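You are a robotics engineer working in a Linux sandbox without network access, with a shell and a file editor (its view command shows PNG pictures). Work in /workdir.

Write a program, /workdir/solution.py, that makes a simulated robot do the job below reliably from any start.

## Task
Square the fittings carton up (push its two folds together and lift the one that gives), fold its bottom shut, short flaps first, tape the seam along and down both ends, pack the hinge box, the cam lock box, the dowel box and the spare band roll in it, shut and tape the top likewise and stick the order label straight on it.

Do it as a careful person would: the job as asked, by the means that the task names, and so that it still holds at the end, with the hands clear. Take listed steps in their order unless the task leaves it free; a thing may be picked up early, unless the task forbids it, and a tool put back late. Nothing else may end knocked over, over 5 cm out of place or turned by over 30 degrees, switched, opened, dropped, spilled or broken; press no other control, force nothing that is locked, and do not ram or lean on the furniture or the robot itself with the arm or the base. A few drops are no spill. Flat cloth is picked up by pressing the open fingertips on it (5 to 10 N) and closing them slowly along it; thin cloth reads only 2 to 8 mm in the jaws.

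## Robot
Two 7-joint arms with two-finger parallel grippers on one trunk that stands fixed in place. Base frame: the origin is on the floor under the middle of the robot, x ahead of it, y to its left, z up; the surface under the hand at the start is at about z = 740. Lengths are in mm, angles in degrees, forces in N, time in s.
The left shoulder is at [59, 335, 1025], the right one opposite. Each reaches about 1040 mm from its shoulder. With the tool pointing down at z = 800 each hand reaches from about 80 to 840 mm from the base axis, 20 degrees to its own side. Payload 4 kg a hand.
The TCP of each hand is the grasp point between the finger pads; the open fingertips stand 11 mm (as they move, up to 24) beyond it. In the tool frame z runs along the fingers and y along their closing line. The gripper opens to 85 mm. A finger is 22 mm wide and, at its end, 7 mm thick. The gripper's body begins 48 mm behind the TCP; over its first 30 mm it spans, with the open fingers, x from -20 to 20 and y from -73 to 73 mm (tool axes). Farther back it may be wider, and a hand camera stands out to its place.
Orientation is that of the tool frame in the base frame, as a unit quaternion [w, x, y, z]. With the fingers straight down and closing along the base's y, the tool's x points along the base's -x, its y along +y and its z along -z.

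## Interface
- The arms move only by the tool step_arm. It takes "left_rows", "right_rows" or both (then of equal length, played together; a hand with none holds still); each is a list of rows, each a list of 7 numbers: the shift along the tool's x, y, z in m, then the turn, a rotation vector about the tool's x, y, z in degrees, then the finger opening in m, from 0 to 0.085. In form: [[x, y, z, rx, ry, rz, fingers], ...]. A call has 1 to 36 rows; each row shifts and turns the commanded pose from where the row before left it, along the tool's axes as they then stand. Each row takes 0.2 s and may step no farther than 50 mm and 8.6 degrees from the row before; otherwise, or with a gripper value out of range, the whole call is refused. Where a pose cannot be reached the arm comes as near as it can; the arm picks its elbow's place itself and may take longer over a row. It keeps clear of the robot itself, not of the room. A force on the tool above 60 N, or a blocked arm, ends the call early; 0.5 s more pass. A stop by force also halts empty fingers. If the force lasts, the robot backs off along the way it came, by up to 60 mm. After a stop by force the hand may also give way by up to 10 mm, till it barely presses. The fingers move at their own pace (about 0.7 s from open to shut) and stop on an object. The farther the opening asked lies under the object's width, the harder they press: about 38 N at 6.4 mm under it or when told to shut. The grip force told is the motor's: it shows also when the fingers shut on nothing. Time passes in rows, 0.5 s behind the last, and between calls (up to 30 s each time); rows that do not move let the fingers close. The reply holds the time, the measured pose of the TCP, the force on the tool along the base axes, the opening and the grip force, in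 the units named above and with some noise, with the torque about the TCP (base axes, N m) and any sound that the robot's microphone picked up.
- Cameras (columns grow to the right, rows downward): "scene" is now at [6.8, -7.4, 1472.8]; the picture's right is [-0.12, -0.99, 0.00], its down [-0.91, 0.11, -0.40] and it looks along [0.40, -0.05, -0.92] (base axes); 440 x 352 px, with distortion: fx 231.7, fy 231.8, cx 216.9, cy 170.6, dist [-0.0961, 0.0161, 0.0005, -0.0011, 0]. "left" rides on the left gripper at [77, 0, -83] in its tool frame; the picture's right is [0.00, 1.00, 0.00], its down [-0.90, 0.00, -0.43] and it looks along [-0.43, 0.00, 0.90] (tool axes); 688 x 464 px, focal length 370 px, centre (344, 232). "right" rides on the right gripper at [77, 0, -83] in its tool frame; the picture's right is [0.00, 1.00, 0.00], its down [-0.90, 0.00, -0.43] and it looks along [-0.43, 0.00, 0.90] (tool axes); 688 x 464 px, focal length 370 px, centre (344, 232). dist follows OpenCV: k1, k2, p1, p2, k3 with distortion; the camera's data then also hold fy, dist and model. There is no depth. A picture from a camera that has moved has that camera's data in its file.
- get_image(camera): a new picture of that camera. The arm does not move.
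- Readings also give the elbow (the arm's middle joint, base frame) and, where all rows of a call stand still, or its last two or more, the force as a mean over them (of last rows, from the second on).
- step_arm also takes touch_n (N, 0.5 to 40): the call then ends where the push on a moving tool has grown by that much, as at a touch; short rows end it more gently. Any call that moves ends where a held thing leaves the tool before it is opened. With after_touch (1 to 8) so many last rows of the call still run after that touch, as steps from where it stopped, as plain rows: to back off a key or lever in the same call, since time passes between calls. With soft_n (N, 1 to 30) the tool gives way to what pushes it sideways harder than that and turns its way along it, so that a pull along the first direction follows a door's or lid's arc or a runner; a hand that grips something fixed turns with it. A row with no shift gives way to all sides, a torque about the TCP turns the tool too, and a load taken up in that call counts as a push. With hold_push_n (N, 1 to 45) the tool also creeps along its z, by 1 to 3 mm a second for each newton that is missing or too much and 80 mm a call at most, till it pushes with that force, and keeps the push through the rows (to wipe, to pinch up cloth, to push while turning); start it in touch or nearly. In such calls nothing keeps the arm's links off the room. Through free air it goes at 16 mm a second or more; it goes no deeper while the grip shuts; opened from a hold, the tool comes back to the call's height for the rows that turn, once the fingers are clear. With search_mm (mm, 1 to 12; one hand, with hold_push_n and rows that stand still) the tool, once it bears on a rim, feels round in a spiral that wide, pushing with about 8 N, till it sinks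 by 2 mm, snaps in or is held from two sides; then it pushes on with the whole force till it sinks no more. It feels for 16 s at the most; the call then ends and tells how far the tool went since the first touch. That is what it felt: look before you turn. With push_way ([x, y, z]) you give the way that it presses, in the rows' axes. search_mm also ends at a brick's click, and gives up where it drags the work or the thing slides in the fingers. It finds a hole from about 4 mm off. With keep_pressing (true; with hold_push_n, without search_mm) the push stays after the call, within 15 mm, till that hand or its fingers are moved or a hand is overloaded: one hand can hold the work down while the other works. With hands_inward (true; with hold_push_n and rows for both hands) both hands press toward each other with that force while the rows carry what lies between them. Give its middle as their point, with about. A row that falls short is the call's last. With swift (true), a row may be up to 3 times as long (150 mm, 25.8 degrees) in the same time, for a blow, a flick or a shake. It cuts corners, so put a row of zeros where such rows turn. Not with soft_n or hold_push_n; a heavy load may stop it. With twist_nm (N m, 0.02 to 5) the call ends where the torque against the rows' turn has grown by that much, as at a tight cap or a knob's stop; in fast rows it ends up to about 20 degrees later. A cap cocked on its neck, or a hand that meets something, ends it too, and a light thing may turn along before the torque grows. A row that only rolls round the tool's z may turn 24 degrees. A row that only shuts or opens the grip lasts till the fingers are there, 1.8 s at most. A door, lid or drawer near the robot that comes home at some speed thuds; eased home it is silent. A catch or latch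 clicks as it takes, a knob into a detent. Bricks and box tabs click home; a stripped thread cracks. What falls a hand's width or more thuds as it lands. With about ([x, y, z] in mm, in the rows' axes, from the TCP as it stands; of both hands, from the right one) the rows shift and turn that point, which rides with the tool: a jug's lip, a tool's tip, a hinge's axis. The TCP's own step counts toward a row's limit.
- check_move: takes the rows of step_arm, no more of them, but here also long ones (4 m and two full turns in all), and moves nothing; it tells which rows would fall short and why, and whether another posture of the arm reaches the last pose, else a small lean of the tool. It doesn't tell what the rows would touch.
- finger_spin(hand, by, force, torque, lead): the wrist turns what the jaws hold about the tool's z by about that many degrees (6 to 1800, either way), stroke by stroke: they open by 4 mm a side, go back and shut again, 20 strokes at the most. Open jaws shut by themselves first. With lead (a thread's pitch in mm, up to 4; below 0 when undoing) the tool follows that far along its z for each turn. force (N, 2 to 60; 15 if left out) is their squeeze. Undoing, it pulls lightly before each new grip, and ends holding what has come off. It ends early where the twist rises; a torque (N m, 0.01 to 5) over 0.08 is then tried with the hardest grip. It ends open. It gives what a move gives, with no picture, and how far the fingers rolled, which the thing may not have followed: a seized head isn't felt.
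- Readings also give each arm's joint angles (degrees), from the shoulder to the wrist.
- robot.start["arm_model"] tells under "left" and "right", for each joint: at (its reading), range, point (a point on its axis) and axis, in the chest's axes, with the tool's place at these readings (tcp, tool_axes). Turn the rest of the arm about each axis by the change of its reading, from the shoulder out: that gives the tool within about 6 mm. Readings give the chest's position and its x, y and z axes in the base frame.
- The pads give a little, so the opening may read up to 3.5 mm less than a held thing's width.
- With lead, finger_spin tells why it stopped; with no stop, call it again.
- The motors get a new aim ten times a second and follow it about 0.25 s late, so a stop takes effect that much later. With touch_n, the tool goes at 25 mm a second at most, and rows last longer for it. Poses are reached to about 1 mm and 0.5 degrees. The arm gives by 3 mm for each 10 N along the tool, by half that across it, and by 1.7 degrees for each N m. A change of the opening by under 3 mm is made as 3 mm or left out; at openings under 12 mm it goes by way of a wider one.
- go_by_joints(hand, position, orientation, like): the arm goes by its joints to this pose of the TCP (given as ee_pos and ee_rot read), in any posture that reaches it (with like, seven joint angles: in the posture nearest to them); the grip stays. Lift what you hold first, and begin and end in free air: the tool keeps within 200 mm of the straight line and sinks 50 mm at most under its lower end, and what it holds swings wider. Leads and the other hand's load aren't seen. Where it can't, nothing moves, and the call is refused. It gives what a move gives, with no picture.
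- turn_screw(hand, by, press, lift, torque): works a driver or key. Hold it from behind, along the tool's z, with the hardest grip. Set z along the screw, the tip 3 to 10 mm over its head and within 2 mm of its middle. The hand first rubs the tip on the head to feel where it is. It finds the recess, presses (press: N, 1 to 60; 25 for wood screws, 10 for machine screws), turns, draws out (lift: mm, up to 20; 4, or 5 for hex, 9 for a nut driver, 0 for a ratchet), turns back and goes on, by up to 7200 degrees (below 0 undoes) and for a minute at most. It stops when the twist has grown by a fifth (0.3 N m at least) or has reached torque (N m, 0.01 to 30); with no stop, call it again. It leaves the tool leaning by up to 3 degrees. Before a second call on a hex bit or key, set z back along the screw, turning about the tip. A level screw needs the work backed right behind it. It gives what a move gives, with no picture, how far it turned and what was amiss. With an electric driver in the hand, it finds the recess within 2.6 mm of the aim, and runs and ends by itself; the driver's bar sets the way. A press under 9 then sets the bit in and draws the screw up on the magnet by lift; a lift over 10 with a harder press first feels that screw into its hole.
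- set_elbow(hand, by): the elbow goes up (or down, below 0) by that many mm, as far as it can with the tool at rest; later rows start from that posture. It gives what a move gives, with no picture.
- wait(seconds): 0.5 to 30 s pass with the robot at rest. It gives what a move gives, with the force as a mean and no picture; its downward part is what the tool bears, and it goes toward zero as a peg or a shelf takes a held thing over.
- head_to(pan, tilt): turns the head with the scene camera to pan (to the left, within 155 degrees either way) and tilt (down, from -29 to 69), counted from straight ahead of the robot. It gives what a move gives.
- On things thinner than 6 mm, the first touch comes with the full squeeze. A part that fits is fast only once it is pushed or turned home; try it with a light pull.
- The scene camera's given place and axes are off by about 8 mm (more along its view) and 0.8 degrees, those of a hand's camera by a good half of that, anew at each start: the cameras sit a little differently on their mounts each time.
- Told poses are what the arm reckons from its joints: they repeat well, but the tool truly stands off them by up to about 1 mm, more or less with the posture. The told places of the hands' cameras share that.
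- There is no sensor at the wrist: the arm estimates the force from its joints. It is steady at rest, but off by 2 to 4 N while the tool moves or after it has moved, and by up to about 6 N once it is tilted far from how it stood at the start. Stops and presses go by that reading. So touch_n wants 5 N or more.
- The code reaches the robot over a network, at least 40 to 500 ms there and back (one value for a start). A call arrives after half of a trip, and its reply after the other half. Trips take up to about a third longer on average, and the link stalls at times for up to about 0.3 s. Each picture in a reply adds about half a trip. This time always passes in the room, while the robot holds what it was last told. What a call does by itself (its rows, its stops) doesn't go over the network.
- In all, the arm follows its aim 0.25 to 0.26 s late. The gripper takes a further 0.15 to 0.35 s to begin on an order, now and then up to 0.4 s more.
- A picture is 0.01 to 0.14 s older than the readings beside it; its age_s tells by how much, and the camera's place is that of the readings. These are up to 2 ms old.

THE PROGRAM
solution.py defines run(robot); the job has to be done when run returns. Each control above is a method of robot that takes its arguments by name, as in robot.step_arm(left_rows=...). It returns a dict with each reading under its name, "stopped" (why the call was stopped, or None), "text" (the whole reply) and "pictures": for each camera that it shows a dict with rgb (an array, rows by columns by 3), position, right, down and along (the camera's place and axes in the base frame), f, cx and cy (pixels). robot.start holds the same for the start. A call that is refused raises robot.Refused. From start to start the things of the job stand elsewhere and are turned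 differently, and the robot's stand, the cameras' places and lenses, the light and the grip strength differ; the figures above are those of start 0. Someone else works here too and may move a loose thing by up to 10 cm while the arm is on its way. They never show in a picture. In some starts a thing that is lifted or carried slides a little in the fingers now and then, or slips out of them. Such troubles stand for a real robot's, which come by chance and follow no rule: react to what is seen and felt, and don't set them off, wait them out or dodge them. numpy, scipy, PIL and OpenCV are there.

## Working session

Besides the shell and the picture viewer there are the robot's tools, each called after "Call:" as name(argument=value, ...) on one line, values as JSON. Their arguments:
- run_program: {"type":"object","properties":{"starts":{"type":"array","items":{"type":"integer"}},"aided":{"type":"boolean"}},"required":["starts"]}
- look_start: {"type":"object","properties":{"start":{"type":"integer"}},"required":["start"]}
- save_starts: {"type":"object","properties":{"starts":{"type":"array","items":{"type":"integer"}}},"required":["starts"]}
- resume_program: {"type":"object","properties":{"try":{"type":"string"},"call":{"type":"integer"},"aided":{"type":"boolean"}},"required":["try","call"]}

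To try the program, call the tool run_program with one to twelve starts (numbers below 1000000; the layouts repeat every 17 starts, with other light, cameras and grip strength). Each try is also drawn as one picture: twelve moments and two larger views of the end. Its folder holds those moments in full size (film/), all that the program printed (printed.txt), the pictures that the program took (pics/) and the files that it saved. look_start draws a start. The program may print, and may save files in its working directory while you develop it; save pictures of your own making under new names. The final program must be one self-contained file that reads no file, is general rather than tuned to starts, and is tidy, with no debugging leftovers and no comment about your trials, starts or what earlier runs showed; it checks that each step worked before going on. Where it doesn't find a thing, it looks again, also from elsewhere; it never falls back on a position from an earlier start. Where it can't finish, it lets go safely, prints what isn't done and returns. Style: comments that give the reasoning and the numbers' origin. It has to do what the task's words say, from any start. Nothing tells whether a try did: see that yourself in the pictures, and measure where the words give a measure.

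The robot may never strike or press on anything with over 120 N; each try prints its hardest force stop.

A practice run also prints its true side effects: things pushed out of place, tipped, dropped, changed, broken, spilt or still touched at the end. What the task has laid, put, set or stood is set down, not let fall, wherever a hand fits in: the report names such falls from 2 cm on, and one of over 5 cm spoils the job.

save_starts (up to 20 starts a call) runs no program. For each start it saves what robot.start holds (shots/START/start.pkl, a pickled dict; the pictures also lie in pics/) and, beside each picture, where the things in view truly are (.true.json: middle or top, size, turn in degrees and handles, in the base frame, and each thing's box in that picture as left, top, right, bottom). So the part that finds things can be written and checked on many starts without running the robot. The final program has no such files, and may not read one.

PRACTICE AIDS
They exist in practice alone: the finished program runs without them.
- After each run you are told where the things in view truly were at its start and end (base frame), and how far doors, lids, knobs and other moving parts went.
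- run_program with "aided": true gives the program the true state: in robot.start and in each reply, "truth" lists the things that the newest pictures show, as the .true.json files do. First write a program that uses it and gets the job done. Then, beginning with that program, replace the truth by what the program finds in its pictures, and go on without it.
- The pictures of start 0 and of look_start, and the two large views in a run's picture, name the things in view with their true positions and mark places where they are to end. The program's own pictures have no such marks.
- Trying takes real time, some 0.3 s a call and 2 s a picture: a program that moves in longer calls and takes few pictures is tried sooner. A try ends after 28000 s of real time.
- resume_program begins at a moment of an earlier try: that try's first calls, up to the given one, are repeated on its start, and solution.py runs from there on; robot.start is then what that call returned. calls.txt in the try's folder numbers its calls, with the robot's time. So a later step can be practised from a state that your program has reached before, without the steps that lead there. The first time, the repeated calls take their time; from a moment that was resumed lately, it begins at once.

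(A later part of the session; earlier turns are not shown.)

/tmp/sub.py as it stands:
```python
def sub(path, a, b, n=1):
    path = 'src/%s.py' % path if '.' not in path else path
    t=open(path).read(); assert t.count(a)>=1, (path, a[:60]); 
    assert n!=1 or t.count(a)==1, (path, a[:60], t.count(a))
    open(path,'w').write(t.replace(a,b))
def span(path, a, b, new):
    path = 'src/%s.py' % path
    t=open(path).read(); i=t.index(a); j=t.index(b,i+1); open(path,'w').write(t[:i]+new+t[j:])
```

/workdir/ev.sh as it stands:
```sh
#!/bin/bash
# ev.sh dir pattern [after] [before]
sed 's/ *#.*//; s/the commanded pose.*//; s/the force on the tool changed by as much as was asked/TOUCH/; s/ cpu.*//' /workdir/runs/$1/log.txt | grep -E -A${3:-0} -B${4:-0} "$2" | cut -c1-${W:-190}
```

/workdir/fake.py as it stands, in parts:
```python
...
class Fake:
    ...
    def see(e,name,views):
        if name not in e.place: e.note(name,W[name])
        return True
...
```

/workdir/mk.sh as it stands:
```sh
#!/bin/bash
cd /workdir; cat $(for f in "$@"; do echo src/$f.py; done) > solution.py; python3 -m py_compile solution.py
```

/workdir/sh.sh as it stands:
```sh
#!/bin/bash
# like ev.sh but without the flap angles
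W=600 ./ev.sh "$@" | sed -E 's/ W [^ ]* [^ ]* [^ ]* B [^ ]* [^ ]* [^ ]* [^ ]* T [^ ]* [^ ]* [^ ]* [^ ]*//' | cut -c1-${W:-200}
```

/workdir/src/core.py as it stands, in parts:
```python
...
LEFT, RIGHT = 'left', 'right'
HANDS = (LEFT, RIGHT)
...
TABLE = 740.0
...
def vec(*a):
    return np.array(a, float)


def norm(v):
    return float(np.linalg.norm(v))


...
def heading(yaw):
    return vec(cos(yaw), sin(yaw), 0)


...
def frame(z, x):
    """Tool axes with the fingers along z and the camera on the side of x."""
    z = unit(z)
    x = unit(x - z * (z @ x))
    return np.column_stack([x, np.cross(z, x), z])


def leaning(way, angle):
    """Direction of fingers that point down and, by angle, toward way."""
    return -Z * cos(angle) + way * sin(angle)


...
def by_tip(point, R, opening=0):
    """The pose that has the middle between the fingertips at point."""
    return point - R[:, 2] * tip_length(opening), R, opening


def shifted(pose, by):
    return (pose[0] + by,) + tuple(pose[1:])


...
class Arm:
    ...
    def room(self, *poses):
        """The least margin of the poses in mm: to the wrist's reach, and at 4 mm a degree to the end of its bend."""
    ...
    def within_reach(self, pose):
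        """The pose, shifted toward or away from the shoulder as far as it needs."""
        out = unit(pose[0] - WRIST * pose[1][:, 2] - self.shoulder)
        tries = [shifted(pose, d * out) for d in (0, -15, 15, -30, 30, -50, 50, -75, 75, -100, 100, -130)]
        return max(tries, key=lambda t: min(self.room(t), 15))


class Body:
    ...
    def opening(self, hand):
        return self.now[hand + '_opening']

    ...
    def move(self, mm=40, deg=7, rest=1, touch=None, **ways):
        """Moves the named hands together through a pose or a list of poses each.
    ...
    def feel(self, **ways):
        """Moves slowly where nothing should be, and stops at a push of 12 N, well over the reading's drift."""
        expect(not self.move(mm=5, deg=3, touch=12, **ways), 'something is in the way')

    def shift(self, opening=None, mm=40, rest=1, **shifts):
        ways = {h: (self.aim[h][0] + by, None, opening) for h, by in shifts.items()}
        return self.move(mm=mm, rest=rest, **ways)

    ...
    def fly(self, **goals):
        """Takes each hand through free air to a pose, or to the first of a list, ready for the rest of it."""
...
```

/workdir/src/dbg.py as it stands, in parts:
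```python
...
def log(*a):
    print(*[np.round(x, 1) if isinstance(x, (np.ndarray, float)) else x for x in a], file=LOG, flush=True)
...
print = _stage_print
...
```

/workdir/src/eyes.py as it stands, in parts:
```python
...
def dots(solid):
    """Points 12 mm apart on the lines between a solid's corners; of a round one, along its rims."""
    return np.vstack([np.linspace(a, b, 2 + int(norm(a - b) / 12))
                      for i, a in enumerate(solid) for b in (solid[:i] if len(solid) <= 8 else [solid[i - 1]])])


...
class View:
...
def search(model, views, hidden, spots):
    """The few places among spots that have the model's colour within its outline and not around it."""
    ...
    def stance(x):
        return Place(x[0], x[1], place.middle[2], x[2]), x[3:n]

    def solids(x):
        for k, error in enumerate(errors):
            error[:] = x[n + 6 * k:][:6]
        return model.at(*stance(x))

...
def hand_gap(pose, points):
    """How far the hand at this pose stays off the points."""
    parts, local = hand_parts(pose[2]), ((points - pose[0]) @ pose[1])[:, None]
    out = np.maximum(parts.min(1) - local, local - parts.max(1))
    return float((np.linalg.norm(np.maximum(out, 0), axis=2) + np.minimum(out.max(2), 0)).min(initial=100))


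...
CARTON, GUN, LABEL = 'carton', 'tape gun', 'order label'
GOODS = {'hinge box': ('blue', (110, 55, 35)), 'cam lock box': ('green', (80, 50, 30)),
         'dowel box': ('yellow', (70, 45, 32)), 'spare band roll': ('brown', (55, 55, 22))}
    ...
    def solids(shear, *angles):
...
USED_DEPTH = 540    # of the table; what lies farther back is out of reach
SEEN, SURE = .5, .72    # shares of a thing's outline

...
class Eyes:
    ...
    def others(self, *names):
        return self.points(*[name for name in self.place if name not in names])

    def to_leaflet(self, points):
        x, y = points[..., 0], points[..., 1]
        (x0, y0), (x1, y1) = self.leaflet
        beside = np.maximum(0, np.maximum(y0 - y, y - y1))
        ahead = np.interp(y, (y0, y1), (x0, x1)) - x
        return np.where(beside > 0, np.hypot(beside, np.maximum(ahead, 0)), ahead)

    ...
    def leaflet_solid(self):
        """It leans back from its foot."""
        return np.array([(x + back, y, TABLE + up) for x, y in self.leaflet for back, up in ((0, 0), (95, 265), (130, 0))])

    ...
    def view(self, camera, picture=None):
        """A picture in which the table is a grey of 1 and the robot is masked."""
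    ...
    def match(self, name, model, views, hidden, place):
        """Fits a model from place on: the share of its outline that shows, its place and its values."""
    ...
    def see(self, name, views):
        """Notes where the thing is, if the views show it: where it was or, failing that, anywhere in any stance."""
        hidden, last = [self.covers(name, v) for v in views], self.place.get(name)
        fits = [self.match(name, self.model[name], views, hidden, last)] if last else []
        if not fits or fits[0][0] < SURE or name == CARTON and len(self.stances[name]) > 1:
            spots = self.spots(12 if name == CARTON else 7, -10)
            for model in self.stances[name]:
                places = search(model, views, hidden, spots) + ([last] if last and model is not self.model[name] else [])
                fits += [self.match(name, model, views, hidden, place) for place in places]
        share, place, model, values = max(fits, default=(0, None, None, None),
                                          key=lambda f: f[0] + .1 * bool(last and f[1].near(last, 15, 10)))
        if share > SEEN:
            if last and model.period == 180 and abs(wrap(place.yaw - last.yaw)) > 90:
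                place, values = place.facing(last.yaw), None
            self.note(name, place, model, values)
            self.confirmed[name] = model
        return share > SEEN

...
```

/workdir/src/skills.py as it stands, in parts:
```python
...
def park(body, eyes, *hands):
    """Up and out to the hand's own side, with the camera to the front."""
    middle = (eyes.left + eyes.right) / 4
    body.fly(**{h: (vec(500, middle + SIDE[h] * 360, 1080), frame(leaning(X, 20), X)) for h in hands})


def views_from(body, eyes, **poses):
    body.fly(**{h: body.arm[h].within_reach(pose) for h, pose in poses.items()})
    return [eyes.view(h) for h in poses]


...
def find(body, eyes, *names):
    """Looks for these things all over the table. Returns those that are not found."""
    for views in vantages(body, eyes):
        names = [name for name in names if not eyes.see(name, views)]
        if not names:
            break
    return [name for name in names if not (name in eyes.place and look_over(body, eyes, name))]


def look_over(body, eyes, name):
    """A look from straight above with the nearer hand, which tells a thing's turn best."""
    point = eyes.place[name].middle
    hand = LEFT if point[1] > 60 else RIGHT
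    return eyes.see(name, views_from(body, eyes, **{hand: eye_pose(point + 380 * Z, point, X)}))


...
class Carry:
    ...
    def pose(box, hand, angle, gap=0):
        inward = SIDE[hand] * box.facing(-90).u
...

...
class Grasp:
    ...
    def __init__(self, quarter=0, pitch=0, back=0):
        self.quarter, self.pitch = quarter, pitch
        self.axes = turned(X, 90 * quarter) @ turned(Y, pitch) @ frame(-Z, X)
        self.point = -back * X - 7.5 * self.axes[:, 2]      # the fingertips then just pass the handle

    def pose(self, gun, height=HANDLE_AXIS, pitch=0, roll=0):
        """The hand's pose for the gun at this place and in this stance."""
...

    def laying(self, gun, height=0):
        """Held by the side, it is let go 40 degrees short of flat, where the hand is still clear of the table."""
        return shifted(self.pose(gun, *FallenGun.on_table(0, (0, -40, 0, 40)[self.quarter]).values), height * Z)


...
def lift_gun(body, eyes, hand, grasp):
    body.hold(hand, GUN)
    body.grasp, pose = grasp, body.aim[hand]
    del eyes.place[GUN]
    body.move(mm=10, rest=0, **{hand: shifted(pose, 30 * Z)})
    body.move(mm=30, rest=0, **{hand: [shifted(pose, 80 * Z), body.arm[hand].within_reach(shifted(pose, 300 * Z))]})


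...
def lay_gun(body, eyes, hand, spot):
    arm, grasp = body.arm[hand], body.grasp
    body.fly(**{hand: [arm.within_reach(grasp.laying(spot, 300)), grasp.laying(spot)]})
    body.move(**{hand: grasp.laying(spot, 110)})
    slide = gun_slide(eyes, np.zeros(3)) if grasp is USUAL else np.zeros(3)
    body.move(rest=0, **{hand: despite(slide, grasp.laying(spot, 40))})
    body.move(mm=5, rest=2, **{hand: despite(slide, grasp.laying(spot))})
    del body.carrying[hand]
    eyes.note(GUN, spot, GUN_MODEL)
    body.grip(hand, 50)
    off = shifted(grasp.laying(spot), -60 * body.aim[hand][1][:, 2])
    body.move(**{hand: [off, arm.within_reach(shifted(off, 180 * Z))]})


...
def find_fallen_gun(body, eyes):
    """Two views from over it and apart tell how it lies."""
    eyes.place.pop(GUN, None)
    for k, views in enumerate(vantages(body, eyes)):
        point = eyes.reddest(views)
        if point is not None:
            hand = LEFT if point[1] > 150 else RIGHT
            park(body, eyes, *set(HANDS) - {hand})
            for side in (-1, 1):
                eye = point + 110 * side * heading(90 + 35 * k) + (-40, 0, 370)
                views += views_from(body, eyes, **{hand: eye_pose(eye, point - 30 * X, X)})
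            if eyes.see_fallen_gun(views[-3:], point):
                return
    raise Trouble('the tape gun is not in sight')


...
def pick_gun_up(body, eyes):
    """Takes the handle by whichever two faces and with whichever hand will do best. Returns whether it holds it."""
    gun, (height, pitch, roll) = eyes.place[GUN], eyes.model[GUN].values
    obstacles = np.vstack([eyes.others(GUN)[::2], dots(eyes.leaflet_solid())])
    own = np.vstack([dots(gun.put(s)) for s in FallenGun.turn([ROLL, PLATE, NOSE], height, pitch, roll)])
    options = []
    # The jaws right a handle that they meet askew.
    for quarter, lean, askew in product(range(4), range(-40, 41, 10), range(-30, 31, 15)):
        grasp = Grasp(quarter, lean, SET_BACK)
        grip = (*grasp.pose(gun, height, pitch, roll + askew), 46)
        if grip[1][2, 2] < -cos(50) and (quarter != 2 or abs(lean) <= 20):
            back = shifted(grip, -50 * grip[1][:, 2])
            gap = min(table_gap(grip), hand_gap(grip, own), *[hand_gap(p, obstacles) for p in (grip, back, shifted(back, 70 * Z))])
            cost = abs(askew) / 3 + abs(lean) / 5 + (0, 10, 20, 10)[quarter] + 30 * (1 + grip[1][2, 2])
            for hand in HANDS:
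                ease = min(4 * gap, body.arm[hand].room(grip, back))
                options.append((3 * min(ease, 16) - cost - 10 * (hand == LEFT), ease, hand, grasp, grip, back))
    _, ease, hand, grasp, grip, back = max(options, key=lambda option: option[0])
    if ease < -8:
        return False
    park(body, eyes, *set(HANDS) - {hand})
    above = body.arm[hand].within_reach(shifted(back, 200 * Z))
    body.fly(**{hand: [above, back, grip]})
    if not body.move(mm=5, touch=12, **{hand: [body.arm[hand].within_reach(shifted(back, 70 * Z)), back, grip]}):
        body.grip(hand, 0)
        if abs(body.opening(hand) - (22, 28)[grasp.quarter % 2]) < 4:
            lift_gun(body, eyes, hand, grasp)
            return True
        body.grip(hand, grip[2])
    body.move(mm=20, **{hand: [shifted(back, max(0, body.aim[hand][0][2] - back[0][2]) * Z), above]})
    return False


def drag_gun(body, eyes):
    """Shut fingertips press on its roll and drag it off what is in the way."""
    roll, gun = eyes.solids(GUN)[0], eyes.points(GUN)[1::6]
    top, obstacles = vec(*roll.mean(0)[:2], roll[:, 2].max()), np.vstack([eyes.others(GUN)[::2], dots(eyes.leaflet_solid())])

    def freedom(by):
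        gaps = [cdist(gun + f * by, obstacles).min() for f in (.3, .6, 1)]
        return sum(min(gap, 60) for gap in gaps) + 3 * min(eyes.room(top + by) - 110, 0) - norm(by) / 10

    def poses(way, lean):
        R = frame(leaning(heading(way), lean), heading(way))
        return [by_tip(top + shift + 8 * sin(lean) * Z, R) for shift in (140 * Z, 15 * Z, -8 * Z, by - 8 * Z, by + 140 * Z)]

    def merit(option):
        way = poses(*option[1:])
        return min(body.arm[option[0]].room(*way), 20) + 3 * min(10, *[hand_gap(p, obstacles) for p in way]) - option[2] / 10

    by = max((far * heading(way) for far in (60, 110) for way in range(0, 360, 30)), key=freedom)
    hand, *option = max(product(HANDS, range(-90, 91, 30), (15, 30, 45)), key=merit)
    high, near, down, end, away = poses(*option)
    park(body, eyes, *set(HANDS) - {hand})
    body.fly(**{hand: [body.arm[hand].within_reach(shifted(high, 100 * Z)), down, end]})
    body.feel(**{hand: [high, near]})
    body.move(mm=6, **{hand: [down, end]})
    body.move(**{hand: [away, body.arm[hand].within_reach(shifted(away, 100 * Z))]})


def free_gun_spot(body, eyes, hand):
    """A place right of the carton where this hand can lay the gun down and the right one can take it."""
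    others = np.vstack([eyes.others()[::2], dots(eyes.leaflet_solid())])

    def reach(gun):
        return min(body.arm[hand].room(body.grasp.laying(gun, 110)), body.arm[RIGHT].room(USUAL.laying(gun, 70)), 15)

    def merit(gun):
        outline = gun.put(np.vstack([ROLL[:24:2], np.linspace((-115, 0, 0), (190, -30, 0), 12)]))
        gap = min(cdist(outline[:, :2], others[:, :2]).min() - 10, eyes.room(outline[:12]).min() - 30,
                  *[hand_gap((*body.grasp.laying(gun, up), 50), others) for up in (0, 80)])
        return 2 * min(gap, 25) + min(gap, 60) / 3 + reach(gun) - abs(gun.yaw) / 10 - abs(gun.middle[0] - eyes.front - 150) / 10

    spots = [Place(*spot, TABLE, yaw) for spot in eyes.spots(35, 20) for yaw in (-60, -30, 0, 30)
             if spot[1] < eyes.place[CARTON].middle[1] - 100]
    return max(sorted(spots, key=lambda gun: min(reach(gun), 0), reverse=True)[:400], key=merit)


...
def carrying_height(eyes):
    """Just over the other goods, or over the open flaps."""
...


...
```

View /workdir/v/a.png

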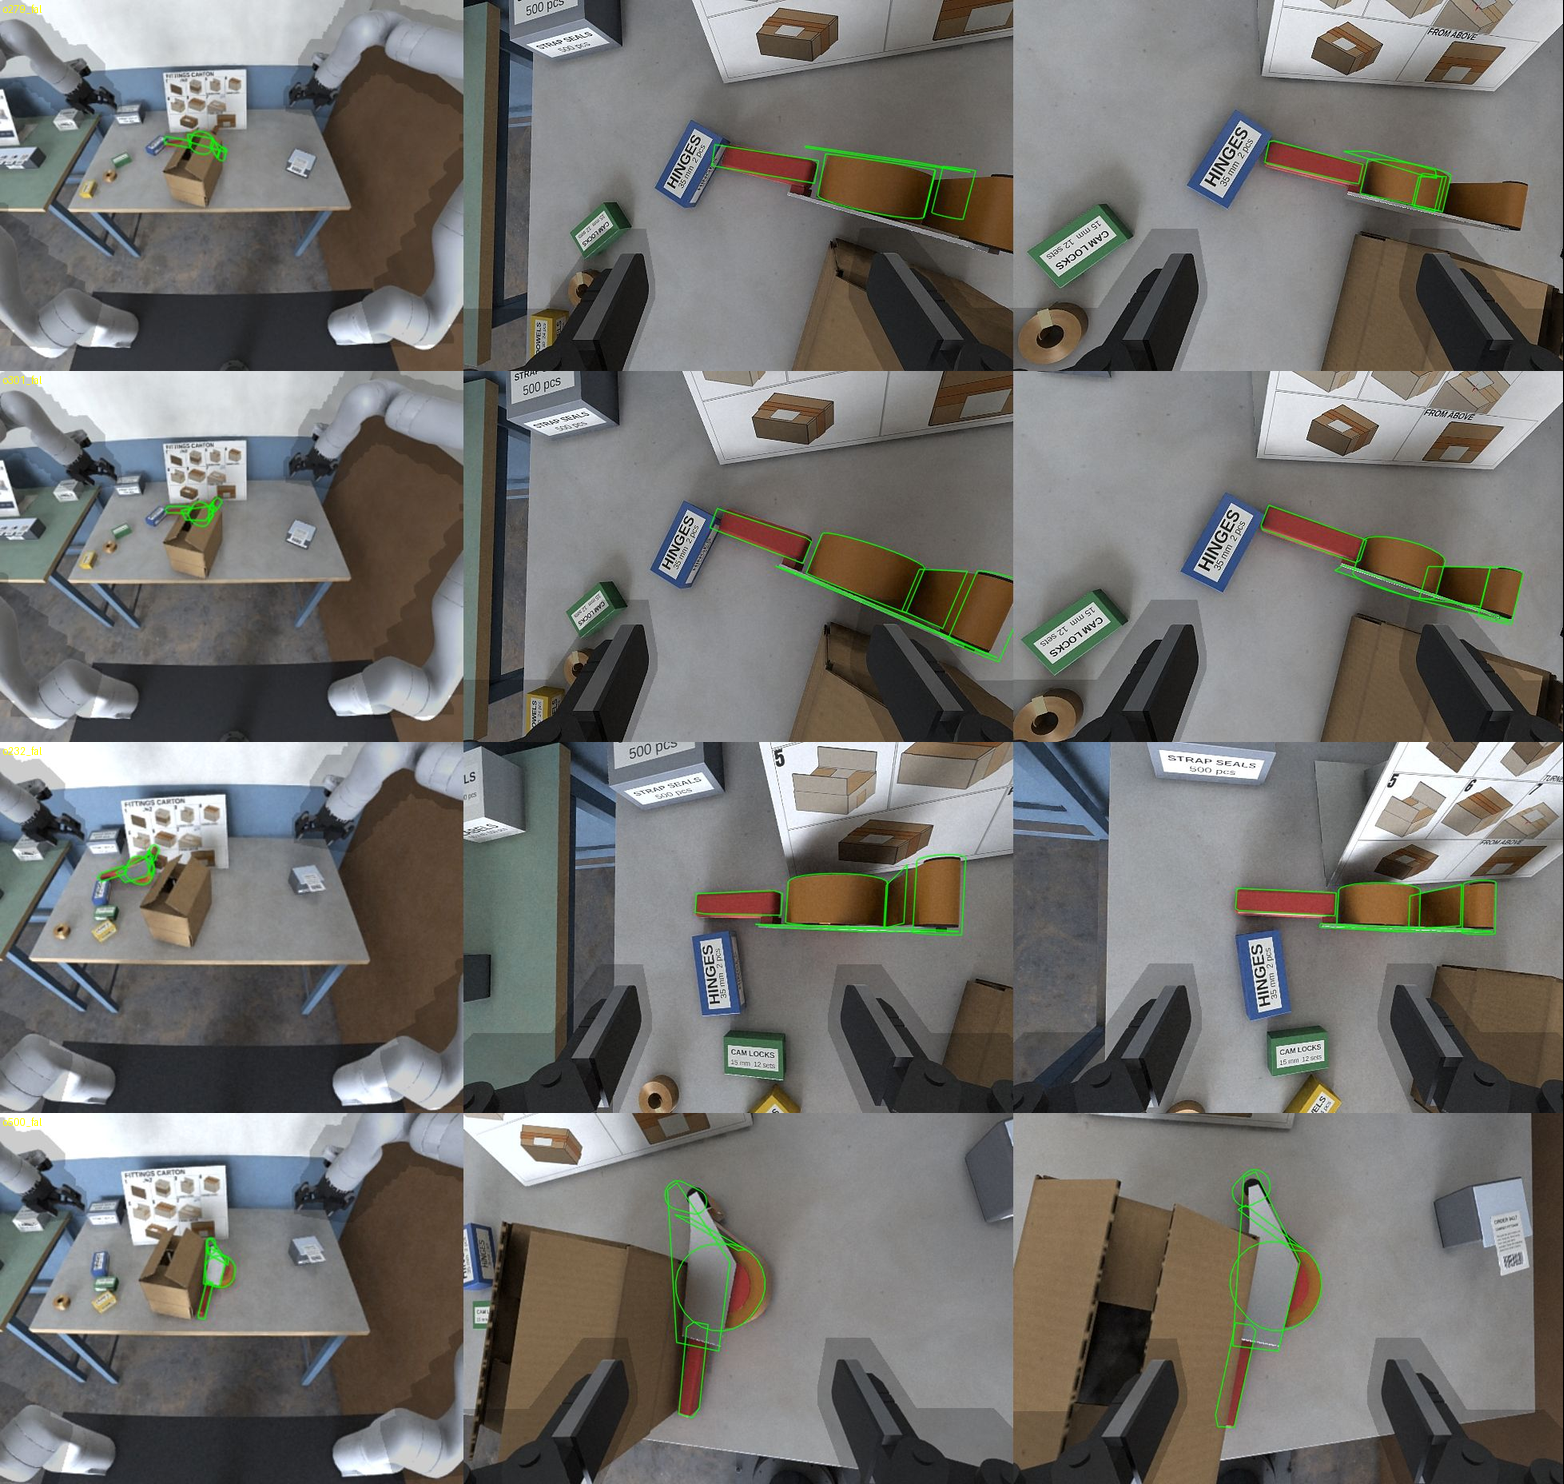

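```bash
cd /workdir && W=150 ./sh.sh 055_start10 "SLIPPED" 40 12 | head -75
```

```text
  see tape g True r sh [91] [548 -263 740] y-0.2   moved [-0 -1] 0 err [-1 1] -0.2
  -> work_spots [594 180 864] y-90 [594 180 864] y-20
  -> squaring_place [564 40 740] y-90
22 clear:2047  r[501 -358 1080] e[1 0 0] F[1 -0 0] g85/0 | 565,115,742 y-90 t0
23 take_good:1683  l[709 223 953] e[-1 0 -0] F[-3 -0 0] g85/0 | 565,115,742 y-90 t0
  see cam lo True l sh [97] [757 215 740] y-99.7   moved [1 -0] 0 err [-0 -1] 0.3
25 take_good:1683  l[757 214 824] e[0 -1 -1] F[-1 0 -0] g76/0 | 565,115,742 y-90 t0
  see cam lo True l sh [99] [756 215 740] y-99.8   moved [-1 0] -0 err [-1 -1] 0.2
27 take_good:1685  l[757 214 770] e[0 -1 -0] F[-3 -1 1] g76/0 | 565,115,742 y-90 t0
28 take_good:1687  l[757 214 770] e[0 -1 0] F[-2 -1 2] g50/16 | 565,115,742 y-90 t0
29 take_good:1688  | 565,115,742 y-90 t0
30 take_good:1691  l[742 218 852] e[-0 0 0] F[0 -0 1] g50/15 | 565,115,742 y-90 t0
31 set_aside:1730 SLIPPED stopped in row 5 (left hand): the held thing left the tool; 
!! Trying to square the carton up: the cam lock box slipped out of the fingers.
32 let_go:2216  r[488 -357 1113] e[-0 1 0] F[1 -1 0] g85/0 | 565,115,742 y-90 t0
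33 let_go:2216  l[669 309 1070] e[0 -1 0] F[-4 -1 1] g46/0 | 565,115,742 y-90 t0
34 let_go:2217  l[500 361 1079] e[0 -1 -1] F[-1 0 2] g46/0 | 565,115,742 y-90 t0
35 let_go:2220  r[500 -358 1080] e[0 0 -0] F[1 -0 1] g85/0 | 565,115,742 y-90 t0
36 vantages:1001  l[582 358 1083] e[-0 0 0] F[2 -1 -2] g85/0 r[582 -350 1083] e[-0 -1 0] F[2 -1 0] g85/0 | 565,115,742 y-90 t0
  see carton True l+r+s sh [98 98 98 8 6 36 8 40 16 10] [563 40 740] y-90.1 form 0  moved [-1 1] -0 err [40 -75] -0.1
  see tape g True l+r+s sh [69 70 8 9 6] [548 -262 740] y-0.2   moved [-0 1] 0 err [-1 1] -0.2
  see hinge  True l+r+s sh [81] [518 477 740] y-166.0   moved [0 -0] 0 err [-2 1] -0.0
  see cam lo True l+r+s sh [0 95 21 95 41 22 14 16 32 0 47 11 14 11 [725 272 740] y66.8   moved [86 -256] 67 err [-1 -0] -0.2
  see dowel  True l+r+s sh [77] [702 437 740] y-180.7   moved [-0 0] -0 err [-1 0] 0.3
  see spare  True l+r+s sh [86] [422 280 740] y2.7   moved [0 0] -1 err [-3 1] -32.3
  see order  True l+r+s sh [85] [599 -400 815] y0.0   moved [-0 0] 0 err [-3 -0] 0.0
== 0 square the carton up call 39
  -> work_spots [630 80 864] y-90 [594 180 864] y-15
  -> squaring_place [563 40 740] y-90
40 clear:2047  r[500 -358 1079] e[-0 0 -1] F[2 -1 0] g85/0 | 565,115,742 y-90 t0
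41 take_good:1683  l[725 272 970] e[0 0 0] F[-2 -2 2] g85/0 | 565,115,742 y-90 t0
  see cam lo True l sh [79] [724 269 740] y66.8   moved [-1 -3] -0 err [-2 -3] -0.2
43 take_good:1683  l[724 270 826] e[-0 1 1] F[-3 -2 1] g76/0 | 565,115,742 y-90 t0
  see cam lo True l sh [97] [725 271 740] y66.9   moved [1 2] 0 err [-1 -1] -0.1
45 take_good:1685  l[724 270 770] e[-0 1 0] F[-1 -2 1] g76/0 | 565,115,742 y-90 t0
46 take_good:1687  l[724 270 770] e[0 1 0] F[-2 -1 2] g49/16 | 565,115,742 y-90 t0
47 take_good:1688  | 565,115,742 y-90 t0
48 take_good:1691  l[724 270 856] e[0 0 1] F[-2 -1 -1] g49/16 | 565,115,742 y-90 t0
49 set_aside:1730  l[495 372 855] e[-0 0 0] F[-2 0 -0] g49/16 | 565,115,742 y-90 t0
50 set_aside:1731  l[495 372 850] e[-0 -0 0] F[-1 2 0] g49/15 | 565,115,742 y-90 t0
51 set_aside:1732  l[495 372 781] e[-0 -0 -1] F[-3 -2 -2] g49/16 | 565,115,742 y-90 t0
52 set_aside:1736  l[495 372 771] e[-0 -0 1] F[-2 -2 3] g49/16 | 565,115,742 y-90 t0
53 set_aside:1738  l[495 372 771] e[-0 -0 1] F[-2 -2 -0] g76/0 | 565,115,742 y-90 t0
54 set_aside:1739  l[495 372 970] e[-0 0 -0] F[-2 -1 1] g76/0 | 565,115,742 y-90 t0
55 square_up:1109  l[534 247 963] e[1 -0 -1] F[-2 1 -0] g0/23 r[533 -166 970] e[0 -0 -0] F[1 0 0] g0/24 | 565,115,742 y-90 t0
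  see carton True l+r+s sh [88] [564 39 740] y-90.4 form 0  moved [1 -1] -0 err [41 -76] -0.4
59 square_up:1109  l[535 246 830] e[-1 -1 0] F[-3 -0 0] g0/23 r[532 -166 836] e[-0 0 -0] F[0 -0 0] g0/23 | 565,115,742 y-90 t0
  see carton True l+r+s sh [71 71 74 8 6] [563 41 740] y-90.6 form 0  moved [-1 1] -0 err [40 -74] -0.6
63 square_up:1111  l[535 247 769] e[-0 0 0] F[-2 -0 1] g0/23 r[533 -166 775] e[0 0 0] F[1 1 -0] g0/23 | 565,115,742 y-90 t0
64 square_up:1112  l[535 246 765] e[0 -0 0] F[-1 1 1] g0/24 r[533 -166 772] e[1 0 1] F[0 1 -0] g0/24 | 565,115,742 y-90 t0
65 square_up:1113  l[536 233 766] e[1 14 1] F[-2 20 4] g0/24 r[535 -152 772] e[2 -13 1] F[-1 -19 4] g0/23 | 566,115,742 y-90 t0
66 square_up:1132  l[536 171 765] e[0 2 -0] F[-1 4 -2] g0/24 r[536 -83 915] e[1 1 5] F[1 -1 7] g0/23 | 567,39,744 y-89 t1
67 square_up:1133  l[535 193 796] e[-0 -1 1] F[-0 2 -0] g0/23 | 567,39,742 y-89 t0
--
337 find_fallen_gun:1534  r[624 129 998] e[0 -1 -0] F[1 -0 -0] g85/0 | 457,125,864 y-22 t90
  fallen True near [770 148 775] sh [91 59 48 46 44] [782 75 740] y-83 [26 -4 180] true [772 37 767] y-83 t176
339 pick_gun_up:1564  r[499 -357 1084] e[-1 1 4] F[2 1 0] g85/0 | 457,125,864 y-22 t90
340 by_joints:386 J r[500 -358 1080] e[-0 0 -0] F[1 1 -0] g85/0 | 457,125,864 y-22 t90
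341 pick_gun_up:1566  l[752 112 1013] e[0 0 -1] F[-0 -2 -1] g46/0 | 457,125,864 y-22 t90
342 pick_gun_up:1567  l[763 105 834] e[-1 -2 -1] F[-2 -2 0] g46/0 | 457,125,864 y-22 t90
343 pick_gun_up:1567  l[775 104 772] e[-2 -2 0] F[-0 -2 1] g46/0 | 457,125,864 y-22 t90
344 pick_gun_up:1568  l[775 103 778] e[-2 -2 7] F[-2 -3 10] g23/28 | 457,125,864 y-22 t90
  lift left 2 0
345 lift_gun:1412  l[776 104 803] e[-1 -1 1] F[-3 -3 -4] g22/30 | 457,125,864 y-22 t90
346 lift_gun:1413  l[733 119 1049] e[-2 -1 -0] F[-0 -2 -5] g22/29 | 457,125,864 y-22 t90
  -> pick_gun_up True
347 hand_gun_over:1627 SLIPPED stopped in row 34 (left hand): the held thing left the tool; 
!! Trying to tape the bottom: the tape gun slipped out of the fingers.
348 let_go:2211  l[549 -17 1141] e[-0 0 0] F[1 2 -1] g12/0 | 457,125,864 y-22 t90
349 let_go:2216  l[549 18 1141] e[-0 -0 -0] F[0 2 0] g12/0 | 457,125,864 y-22 t90
350 let_go:2216  r[488 -358 1113] e[0 0 0] F[1 0 -2] g85/0 | 457,125,864 y-22 t90
351 let_go:2217  l[500 362 1080] e[0 0 0] F[-2 -4 0] g12/0 | 457,125,864 y-22 t90
352 let_go:2220  r[500 -358 1079] e[-0 0 -1] F[1 1 -0] g85/0 | 457,125,864 y-22 t90
353 vantages:1001  l[583 358 1083] e[0 0 -0] F[-1 -1 -1] g85/0 r[582 -350 1083] e[0 0 0] F[2 -0 -0] g85/0 | 457,125,864 y-22 t90
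  see carton True l+r+s sh [81 13 63 19 25 15 16 15 52 70] [483 196 864] y-22.5 form 4 [-0 78 77 54 57] moved [0 -0] 0 
```

```bash
cd /workdir && W=150 ./sh.sh 055_start7 "." | grep -E '^[0-9]+ ' | awk -F'|' '{split($2,a,/[ ,]+/); if (a[2]!="" && ((a[2]-px)^2+(a[3]-py)^2>100)) print; if (a[2]!="") {px=a[2]; py=a[3]}}' | tail -22
```

```text
1 survey:1043  | 572,152,742 y-93 t0
46 square_up:1132  l[549 211 764] e[2 4 -0] F[-0 6 -1] g0/19 r[533 -44 916] e[1 1 6] F[-1 -3 8] g0/20 | 570,78,743 y-93 t1
53 crease_corners:1150  l[564 240 870] e[-0 -0 1] F[-0 -0 2] g0/18 | 570,62,756 y-93 t7
66 carry:1238  l[630 272 825] e[1 8 -1] F[-1 11 2] g61/1 r[632 8 826] e[4 -7 -1] F[0 -9 0] g61/0 | 638,142,742 y-89 t0
78 carry:1238  l[638 273 873] e[1 9 1] F[-2 12 3] g62/3 r[640 9 875] e[4 -7 3] F[-0 -10 6] g61/3 | 561,141,864 y-89 t90
102 carry:1238  l[525 258 868] e[-4 2 -1] F[-7 7 1] g61/1 r[703 61 873] e[7 -8 1] F[5 -6 -0] g60/1 | 560,108,865 y-46 t90
117 carry:1238  l[619 276 873] e[2 9 1] F[3 10 2] g60/1 r[576 84 868] e[1 -8 -1] F[-4 -7 1] g61/2 | 582,105,864 y-14 t90
592 drag_gun:1600  l[708 117 867] e[-2 -1 2] F[2 -1 1] g0/19 | 493,92,864 y-26 t90
718 lay_gun:1424  l[430 -50 1035] e[-1 -0 2] F[0 -0 -5] g22/24 | 433,370,163 y50 t90  thud
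```

```bash
cd /workdir && W=170 ./sh.sh 055_start10 "see spare|^DROP|^!!|RECOV" | grep -v '^--' | cut -c1-130; W=150 ./sh.sh 055_start10 "thud" 0 1 | head -30
```

```text
  see spare  True l+r+s sh [83 61 63 50 26 73] [422 280 740] y3.3    err [-3 1] -31.7
!! Trying to square the carton up: the cam lock box slipped out of the fingers.
  see spare  True l+r+s sh [86] [422 280 740] y2.7   moved [0 0] -1 err [-3 1] -32.3
DROP 3
  see spare  True l+r+s sh [91] [423 280 740] y-19.2   moved [0 -0] -22 err [-2 1] -54.2
RECOVERED
!! Trying to tape the bottom: the carton is not as expected.
  see spare  False l+r+s sh [0 33 20 48 16 48 21 0 19 0] [423 280 740] y-19.2   moved [0 0] 0 
  see spare  True l+r+s sh [0 29 58 58 14 30 0 18 0] [678 433 740] y-91.3   moved [256 154] -72 err [644 -42] -85.3
DROP 3
  see spare  False l+r+s sh [48 27 20 18 40 21 23 18 18] [678 433 740] y-91.3   moved [0 0] 0 
  see spare  True l+r+s sh [56 19 24 35 32 21 40 24 23] [678 433 740] y-91.3   moved [-0 -0] -0 err [644 -42] -85.3
!! Trying to tape the bottom: the tape gun slipped out of the fingers.
  see spare  False l+r+s sh [48 15 20 23 22 48 21 8 15 18 18] [678 433 740] y-91.3   moved [0 0] 0 
  see spare  True l+r+s sh [57 12 38 25 38 38 38 23 14 29 13 32] [678 433 740] y-91.1   moved [-0 0] 0 err [644 -42] -85.1
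DROP 4
  see spare  True l+r+s sh [52 23 20 24 13 30 21 21 5 17] [677 433 740] y-91.9   moved [-0 -0] -1 
RECOVERED
!! The carton is packed, taped and labelled.
171 _to:2434  r[637 -118 1097] e[2 0 -1] F[2 -1 -5] g22/29 | 575,102,864 y-15 t90
172 _to:2435  r[638 -118 1098] e[2 -0 -1] F[2 -0 1] g30/0 | 575,102,864 y-15 t90  thud
--
224 drag_gun:1600  l[700 135 822] e[5 -0 13] F[2 -2 17] g0/19 | 462,123,864 y-22 t90
225 drag_gun:1601  l[695 136 1058] e[1 1 1] F[-1 -1 1] g0/23 | 462,123,864 y-22 t90  thud
--
314 _to:2434  r[601 -121 1099] e[0 -1 1] F[2 -1 -5] g22/30 | 462,123,864 y-22 t90
315 _to:2435  r[602 -121 1098] e[1 -1 0] F[2 -1 -0] g30/0 | 462,123,864 y-22 t90  thud
--
438 _to:2434  r[605 -72 1105] e[2 -0 -0] F[2 -1 -5] g22/29 | 457,125,864 y-22 t90
439 _to:2435  r[604 -72 1106] e[2 -0 1] F[2 -1 -0] g30/0 | 457,126,864 y-22 t90  thud
```

```bash
cd /workdir && cat > t11.py <<'E'
import re,glob,collections
T=collections.defaultdict(list);Fa=collections.defaultdict(list)
for f in glob.glob('runs/05[0-9]_start*/log.txt'):
    for l in open(f):
        m=re.match(r'  see (.{6}) True (\S+) sh \[([^\[\]]*)',l)
        if not m: continue
        e=re.search(r'err \[(-?\d+) (-?\d+)\]',l); mv=re.search(r'moved \[(-?\d+) (-?\d+)\]',l)
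        if not e: continue
        new = mv is None or abs(int(mv[1]))+abs(int(mv[2]))>20
        if not new: continue
        sh=max(int(x) for x in m[3].split())
        bad=abs(int(e[1]))+abs(int(e[2]))>25 and m[1]!='carton'
        (Fa if bad else T)[m[1]].append((sh,m[2]))
for k in T: print(k,len(T[k]),sorted(T[k])[:9],'FALSE',Fa[k])
E
python3 t11.py
```

```text
carton 37 [(75, 'l+r+s'), (78, 'l+r+s'), (78, 'l+r+s'), (79, 'l+r+s'), (81, 'l+r+s'), (82, 'l+r+s'), (82, 'l+r+s'), (85, 'l+r+s'), (85, 'l+r+s')] FALSE []
tape g 30 [(62, 'l+r+s'), (63, 'l+r+s'), (63, 'l+r+s'), (65, 'l+r+s'), (65, 'l+r+s'), (66, 'l+r+s'), (67, 'l+r+s'), (67, 'l+r+s'), (67, 'l+r+s')] FALSE [(54, 'l'), (52, 'r'), (60, 'l+r+s')]
order  22 [(75, 'l+r+s'), (76, 'l+r+s'), (81, 'l+r+s'), (83, 'l+r+s'), (85, 'l+r+s'), (86, 'l+r+s'), (88, 'l+r+s'), (89, 'l+r+s'), (90, 'l+r+s')] FALSE [(51, 'r')]
hinge  22 [(62, 'l+r+s'), (62, 'l+r+s'), (73, 'l+r+s'), (75, 'l+r+s'), (75, 'l+r+s'), (77, 'l+r+s'), (81, 'l+r+s'), (84, 'l+r+s'), (85, 'l+r+s')] FALSE [(62, 'l+r+s')]
cam lo 23 [(52, 'l+r+s'), (63, 'l+r+s'), (67, 'l+r+s'), (67, 'l+r+s'), (73, 'l+r+s'), (73, 'l+r+s'), (75, 'l+r+s'), (76, 'l+r+s'), (80, 'l+r+s')] FALSE []
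dowel  24 [(58, 'l+r+s'), (63, 'l+r+s'), (65, 'l+r+s'), (67, 'l+r+s'), (67, 'l+r+s'), (68, 'l+r+s'), (68, 'l+r+s'), (69, 'l+r+s'), (70, 'l+r+s')] FALSE []
spare  28 [(53, 'l+r+s'), (57, 'l+r+s'), (60, 'l+r+s'), (70, 'l+r+s'), (72, 'l+r+s'), (73, 'l+r+s'), (73, 'l+r+s'), (73, 'l+r+s'), (76, 'l+r+s')] FALSE [(58, 'l+r+s')]
```

```bash
cd /workdir && W=120 ./sh.sh 055_start9 "drag_gun:(1599|1600)|  fallen" | grep -v '^--' | sed -n '22,60p' | cut -c1-110; cat sub.py; cat ed.py | head -20
```

```text
443 drag_gun:1599  r[660 21 900] e[-0 -1 -0] F[1 -1 1] g0/33 | 587,93,864 y-10 t90
444 drag_gun:1599  r[659 22 861] e[-1 -0 1] F[1 -2 1] g0/33 | 587,93,864 y-10 t90
445 drag_gun:1600  r[660 -39 838] e[-0 -1 1] F[1 2 -0] g0/33 | 587,93,864 y-10 t90
  fallen True near [670 12 775] sh [56 47 33 30 29] [659 106 740] y-67 [40 -7 176] true [632 37 767] y-12 t176
458 drag_gun:1599  r[660 22 899] e[-0 -0 -1] F[-0 0 1] g0/33 | 587,93,864 y-10 t90
459 drag_gun:1599  r[659 22 859] e[-1 -0 -0] F[1 -1 1] g0/33 | 587,93,864 y-10 t90
460 drag_gun:1600  r[660 -38 836] e[-0 0 -1] F[1 0 0] g0/34 | 587,93,864 y-10 t90
  fallen True near [678 12 775] sh [54 39 33 32 30] [653 105 740] y-62 [39 -7 174] true [632 37 767] y-12 t176
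473 drag_gun:1599  r[659 22 901] e[-1 0 1] F[-0 -1 2] g0/34 | 587,93,864 y-10 t90
474 drag_gun:1599  r[659 22 861] e[-1 0 1] F[1 0 1] g0/34 | 587,93,864 y-10 t90
475 drag_gun:1600  r[689 -30 838] e[-1 0 1] F[0 1 0] g0/34 | 587,93,864 y-10 t90
  fallen True near [678 12 775] sh [56 45 35 32 30] [652 105 740] y-62 [39 -7 174] true [632 37 767] y-12 t176
488 drag_gun:1599  r[659 22 902] e[-1 0 1] F[1 0 1] g0/31 | 587,93,864 y-10 t90
489 drag_gun:1599  r[659 22 862] e[-2 0 1] F[1 -0 1] g0/31 | 587,93,864 y-10 t90
490 drag_gun:1600  r[659 -38 839] e[-2 0 1] F[0 1 0] g0/32 | 587,93,864 y-10 t90
  fallen True near [678 12 775] sh [74 56 44 34 29] [596 65 740] y-11 [33 -11 185] true [632 37 767] y-12 t176
503 drag_gun:1599  r[660 20 898] e[-1 0 1] F[2 -0 1] g0/26 | 587,93,864 y-10 t90
504 drag_gun:1599  r[659 21 858] e[-2 0 1] F[1 0 2] g0/26 | 587,93,864 y-10 t90
505 drag_gun:1600  r[660 -88 835] e[-1 1 2] F[1 1 1] g0/26 | 587,93,864 y-10 t90
  fallen True near [678 12 775] sh [69 56 38 33 31] [595 65 740] y-11 [33 -11 186] true [632 37 767] y-12 t176
518 drag_gun:1599  r[658 20 896] e[-2 -0 -1] F[0 0 2] g0/34 | 587,93,864 y-10 t90
519 drag_gun:1599  r[658 20 856] e[-2 -0 -1] F[1 0 2] g0/35 | 587,93,864 y-10 t90
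520 drag_gun:1600  r[659 -89 834] e[-1 1 -0] F[1 2 0] g0/35 | 587,93,864 y-10 t90
  fallen True near [678 12 775] sh [58 56 45 34 34] [597 64 740] y-11 [35 -9 156] true [632 37 767] y-12 t176
555 drag_gun:1599  r[660 20 915] e[0 -1 -1] F[2 -0 2] g0/34 | 587,93,864 y-10 t90
556 drag_gun:1599  r[661 20 879] e[1 -1 -1] F[2 -1 1] g0/34 | 587,93,864 y-10 t90
557 drag_gun:1600  r[660 -89 857] e[1 1 -0] F[1 0 0] g0/35 | 587,93,864 y-10 t90
  fallen True near [678 12 775] sh [61 55 52 42 36] [597 64 740] y-11 [35 -9 159] true [632 37 767] y-12 t176
570 drag_gun:1599  r[660 20 918] e[-0 -0 1] F[1 -0 2] g0/33 | 587,93,864 y-10 t90
571 drag_gun:1599  r[659 19 878] e[-1 -1 1] F[1 1 0] g0/33 | 587,93,864 y-10 t90
572 drag_gun:1600  r[660 -90 856] e[-0 -0 2] F[1 1 1] g0/33 | 587,93,864 y-10 t90
  fallen True near [678 12 775] sh [59 55 40 39 37] [597 65 740] y-11 [36 -9 158] true [632 37 767] y-12 t176
585 drag_gun:1599  r[658 21 915] e[-2 0 0] F[1 -0 0] g0/33 | 587,93,864 y-10 t90
586 drag_gun:1599  r[658 21 880] e[-2 0 1] F[1 -1 0] g0/33 | 587,93,864 y-10 t90
587 drag_gun:1600  r[658 -89 858] e[-2 0 2] F[0 1 1] g0/33 | 587,93,864 y-10 t90
  fallen True near [678 12 775] sh [61 55 46 42 40] [597 65 740] y-11 [35 -9 157] true [632 37 767] y-12 t176
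600 drag_gun:1599  r[659 18 914] e[-1 -2 -0] F[1 -1 1] g0/34 | 587,93,864 y-10 t90
601 drag_gun:1599  r[659 19 879] e[-1 -2 -0] F[0 -1 1] g0/34 | 587,93,864 y-10 t90
602 drag_gun:1600  r[659 -91 857] e[-1 -1 1] F[0 0 0] g0/34 | 587,93,864 y-10 t90
def sub(path, a, b, n=1):
    path = 'src/%s.py' % path if '.' not in path else path
    t=open(path).read(); assert t.count(a)>=1, (path, a[:60]); 
    assert n!=1 or t.count(a)==1, (path, a[:60], t.count(a))
    open(path,'w').write(t.replace(a,b))
def span(path, a, b, new):
    path = 'src/%s.py' % path
    t=open(path).read(); i=t.index(a); j=t.index(b,i+1); open(path,'w').write(t[:i]+new+t[j:])
from sub import *
sub('skills', "return 2 * min(gap, 25) + reach(gun) - abs(gun.yaw) / 10", "return 2 * min(gap, 25) + min(gap, 60) / 3 + reach(gun) - abs(gun.yaw) / 10 - abs(gun.middle[0] - eyes.front - 150) / 10")
```

```bash
cd /workdir && cat > ed.py <<'E'
from sub import *
sub('skills', '''    body.fly(**{h: body.arm[h].within_reach(pose) for h, pose in poses.items()})
    return [eyes.view(h) for h in poses]''', '''    with suppress(FellShort):       # a picture tells from where it was taken
        body.fly(**{h: body.arm[h].within_reach(pose) for h, pose in poses.items()})
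    return [eyes.view(h) for h in poses]''')
sub('skills', '''        names = [name for name in names if not eyes.see(name, views)]
        if not names:
            break
    return [name for name in names if not (name in eyes.place and look_over(body, eyes, name))]''',
'''        names = [name for name in names if eyes.see(name, views) < LIKELY]
        if not names:
            break
    return [name for name in names if name not in eyes.place or look_over(body, eyes, name) < (LIKELY if name in GOODS else SEEN)]''')
sub('eyes', "SEEN, SURE = .5, .72    # shares of a thing's outline", "SEEN, LIKELY, SURE = .5, .6, .72    # shares of a thing's outline; the first can be met by chance")
sub('eyes', '''        """Notes where the thing is, if the views show it: where it was or, failing that, anywhere in any stance."""''',
'''        """Notes where the thing is, if the views show it: where it was or, failing that, anywhere in any stance.

        Returns the share of its outline that shows, or 0."""''')
sub('eyes', '''            self.confirmed[name] = model
        return share > SEEN''', '''            self.confirmed[name] = model
        return share * (share > SEEN)''')
sub('eyes', '''    def to_leaflet(self, points):''', '''    def off_others(self, points, name):
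        """How far these points stay outside of the ground that the other things and the leaflet cover; negative inside."""
        things = [np.vstack(self.solids(other)) for other in self.place if other != name] + [self.leaflet_solid()]
        hulls = [cv2.convexHull(np.float32(corners[:, :2])) for corners in things]
        return min(-cv2.pointPolygonTest(hull, (x, y), True) for hull in hulls for x, y, _ in points)

    def to_leaflet(self, points):''')
sub('skills', '''            hand = LEFT if point[1] > 150 else RIGHT
            park''', '''            hand = LEFT if point[1] > 30 else RIGHT
            park''')
sub('skills', "grip = (*grasp.pose(gun, height, pitch, roll + askew), 46)", "grip = (*grasp.pose(gun, height, pitch, roll + askew), 46 + 10 * (quarter % 2))")
sub('skills', '''        if abs(body.opening(hand) - (22, 28)[grasp.quarter % 2]) < 4:''',
'''        # The handle is 21 by 27 thick, and 41 together with the plate.
        if any(abs(body.opening(hand) - width) < 4 for width in ((22,), (28, 41))[grasp.quarter % 2]):''')
span('skills', 'def drag_gun(body, eyes):', 'def free_gun_spot', '''def drag_gun(body, eyes):
    """Shut fingertips press on its roll and drag it off what is in the way."""
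    roll, gun = eyes.solids(GUN)[0], np.vstack(eyes.solids(GUN))[::3]
    top, obstacles = vec(*roll.mean(0)[:2], roll[:, 2].max()), np.vstack([eyes.others(GUN)[::2], dots(eyes.leaflet_solid())])

    def freedom(by):
        gaps = [eyes.off_others(gun + f * by, GUN) for f in (.3, .6, 1)]
        return sum(min(gap, 60, 5 * gap) for gap in gaps) + 3 * min(eyes.room(top + by) - 110, 0) - norm(by) / 10

    def poses(way, lean):
        R = frame(leaning(heading(way), lean), heading(way))
        return [by_tip(top + shift, R) for shift in (140 * Z, 20 * Z, -15 * Z, by - 15 * Z, by + 140 * Z)]

    def merit(option):
        way = poses(*option[1:])
        return min(body.arm[option[0]].room(*way), 20) + 3 * min(10, *[hand_gap(p, obstacles) for p in way]) - option[2] / 10

    by = max((far * heading(way) for far in (60, 110, 160) for way in range(0, 360, 20)), key=freedom)
    hand, *option = max(product(HANDS, range(-90, 91, 30), (15, 30, 45)), key=merit)
    high, near, down, end, away = poses(*option)
    park(body, eyes, *set(HANDS) - {hand})
    body.fly(**{hand: [body.arm[hand].within_reach(shifted(high, 100 * Z)), down, end]})
    body.feel(**{hand: [high, near]})
    if body.move(mm=5, touch=7, **{hand: shifted(down, (TABLE + 55 - top[2]) * Z)}):
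        body.shift(mm=4, rest=0, **{hand: -6 * Z})
        body.shift(mm=6, **{hand: by})
    body.shift(**{hand: 60 * Z})
    body.move(**{hand: body.arm[hand].within_reach(shifted(body.aim[hand], 200 * Z))})


''')
sub('skills', "high, near, down, end, away = poses(*option)", "high, near, down, end, _ = poses(*option)")
sub('skills', '''    def laying(self, gun, height=0):''', '''    def carrying_height(self):
        """Over the open flaps; held far back, the gun may hang its nose."""
        return 300 + 3 * self.back

    def laying(self, gun, height=0):''')
sub('skills', "        self.quarter, self.pitch = quarter, pitch\n", "        self.quarter, self.pitch, self.back = quarter, pitch, back\n")
sub('skills', "body.arm[hand].within_reach(shifted(pose, 300 * Z))]})", "body.arm[hand].within_reach(shifted(pose, grasp.carrying_height() * Z))]})")
sub('skills', "[arm.within_reach(grasp.laying(spot, 300)), grasp.laying(spot)]", "[arm.within_reach(grasp.laying(spot, grasp.carrying_height())), grasp.laying(spot)]")
E
python3 ed.py && ./mk.sh core eyes skills job dbg && (GUN=1 timeout 550 python3 fake.py 4 7 9 11 2>&1 | tail -20)
```

```text
4 a(630,140) s(630,140|-15) dow(567,632,0) r0/0 
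  [654,-180 y5 r0] DRAG DRAG DRAG DRAG DRAG DRAG Trying to tape: the tape gun is not back in its place. DRAG DRAG DRAG DRAG DRAG DRAG Trying to turn it over: the tape gun is not back in its place. DRAG DRAG DRAG DRAG DRAG DRAG Trying to turn it over: the tape gun is not back in its place. DRAG DRAG DRAG DRAG DRAG DRAG Trying to turn it over: the tape gun is not back in its place. DRAG DRAG DRAG DRAG DRAG DRAG Trying to turn it over: the tape gun is not back in its place. DRAG DRAG DRAG DRAG DRAG DRAG Trying to turn it over: the tape gun is not back in its place. DRAG DRAG DRAG DRAG DRAG DRAG Trying to turn it over: the tape gun is not back in 
7 a(637,120) s(601,120|-25) dow(514,552,0) r0/0 
  [551,-140 y-141 r0] DRAG DRAG DRAG DRAG DRAG DRAG Trying to tape: the tape gun is not back in its place. DRAG DRAG DRAG DRAG DRAG DRAG Trying to turn it over: the tape gun is not back in its place. DRAG DRAG DRAG DRAG DRAG DRAG Trying to turn it over: the tape gun is not back in its place. DRAG DRAG DRAG DRAG DRAG DRAG Trying to turn it over: the tape gun is not back in its place. DRAG DRAG DRAG DRAG DRAG DRAG Trying to turn it over: the tape gun is not back in its place. DRAG DRAG DRAG DRAG DRAG DRAG Trying to turn it over: the tape gun is not back in its place. DRAG DRAG DRAG DRAG DRAG DRAG Trying to turn it over: the tape gun is not back 
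9 a(634,140) s(622,160|-15) r0/0 
  [584,-153 y118 r0] DRAG DRAG DRAG DRAG DRAG DRAG Trying to tape: the tape gun is not back in its place. DRAG DRAG DRAG DRAG DRAG DRAG Trying to turn it over: the tape gun is not back in its place. DRAG DRAG DRAG DRAG DRAG DRAG Trying to turn it over: the tape gun is not back in its place. DRAG DRAG DRAG DRAG DRAG DRAG Trying to turn it over: the tape gun is not back in its place. DRAG DRAG DRAG DRAG DRAG DRAG Trying to turn it over: the tape gun is not back in its place. DRAG DRAG DRAG DRAG DRAG DRAG Trying to turn it over: the tape gun is not back in its place. DRAG DRAG DRAG DRAG DRAG DRAG Trying to turn it over: the tape gun is not back in its place. No
11 a(637,120) s(601,120|-25) dow(514,408,0) r0/0 
  [602,-226 y142 r0] DRAG DRAG DRAG DRAG DRAG DRAG Trying to tape: the tape gun is not back in its place. DRAG DRAG DRAG DRAG DRAG DRAG Trying to turn it over: the tape gun is not back in its place. DRAG DRAG DRAG DRAG DRAG DRAG Trying to turn it over: the tape gun is not back in its place. DRAG DRAG DRAG DRAG DRAG DRAG Trying to turn it over: the tape gun is not back in its place. DRAG DRAG DRAG DRAG DRAG DRAG Trying to turn it over: the tape gun is not back in its place. DRAG DRAG DRAG DRAG DRAG DRAG Trying to turn it over: the tape gun is not back in its place. DRAG DRAG DRAG DRAG DRAG DRAG Trying to turn it over: the tape gun is not back 
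```

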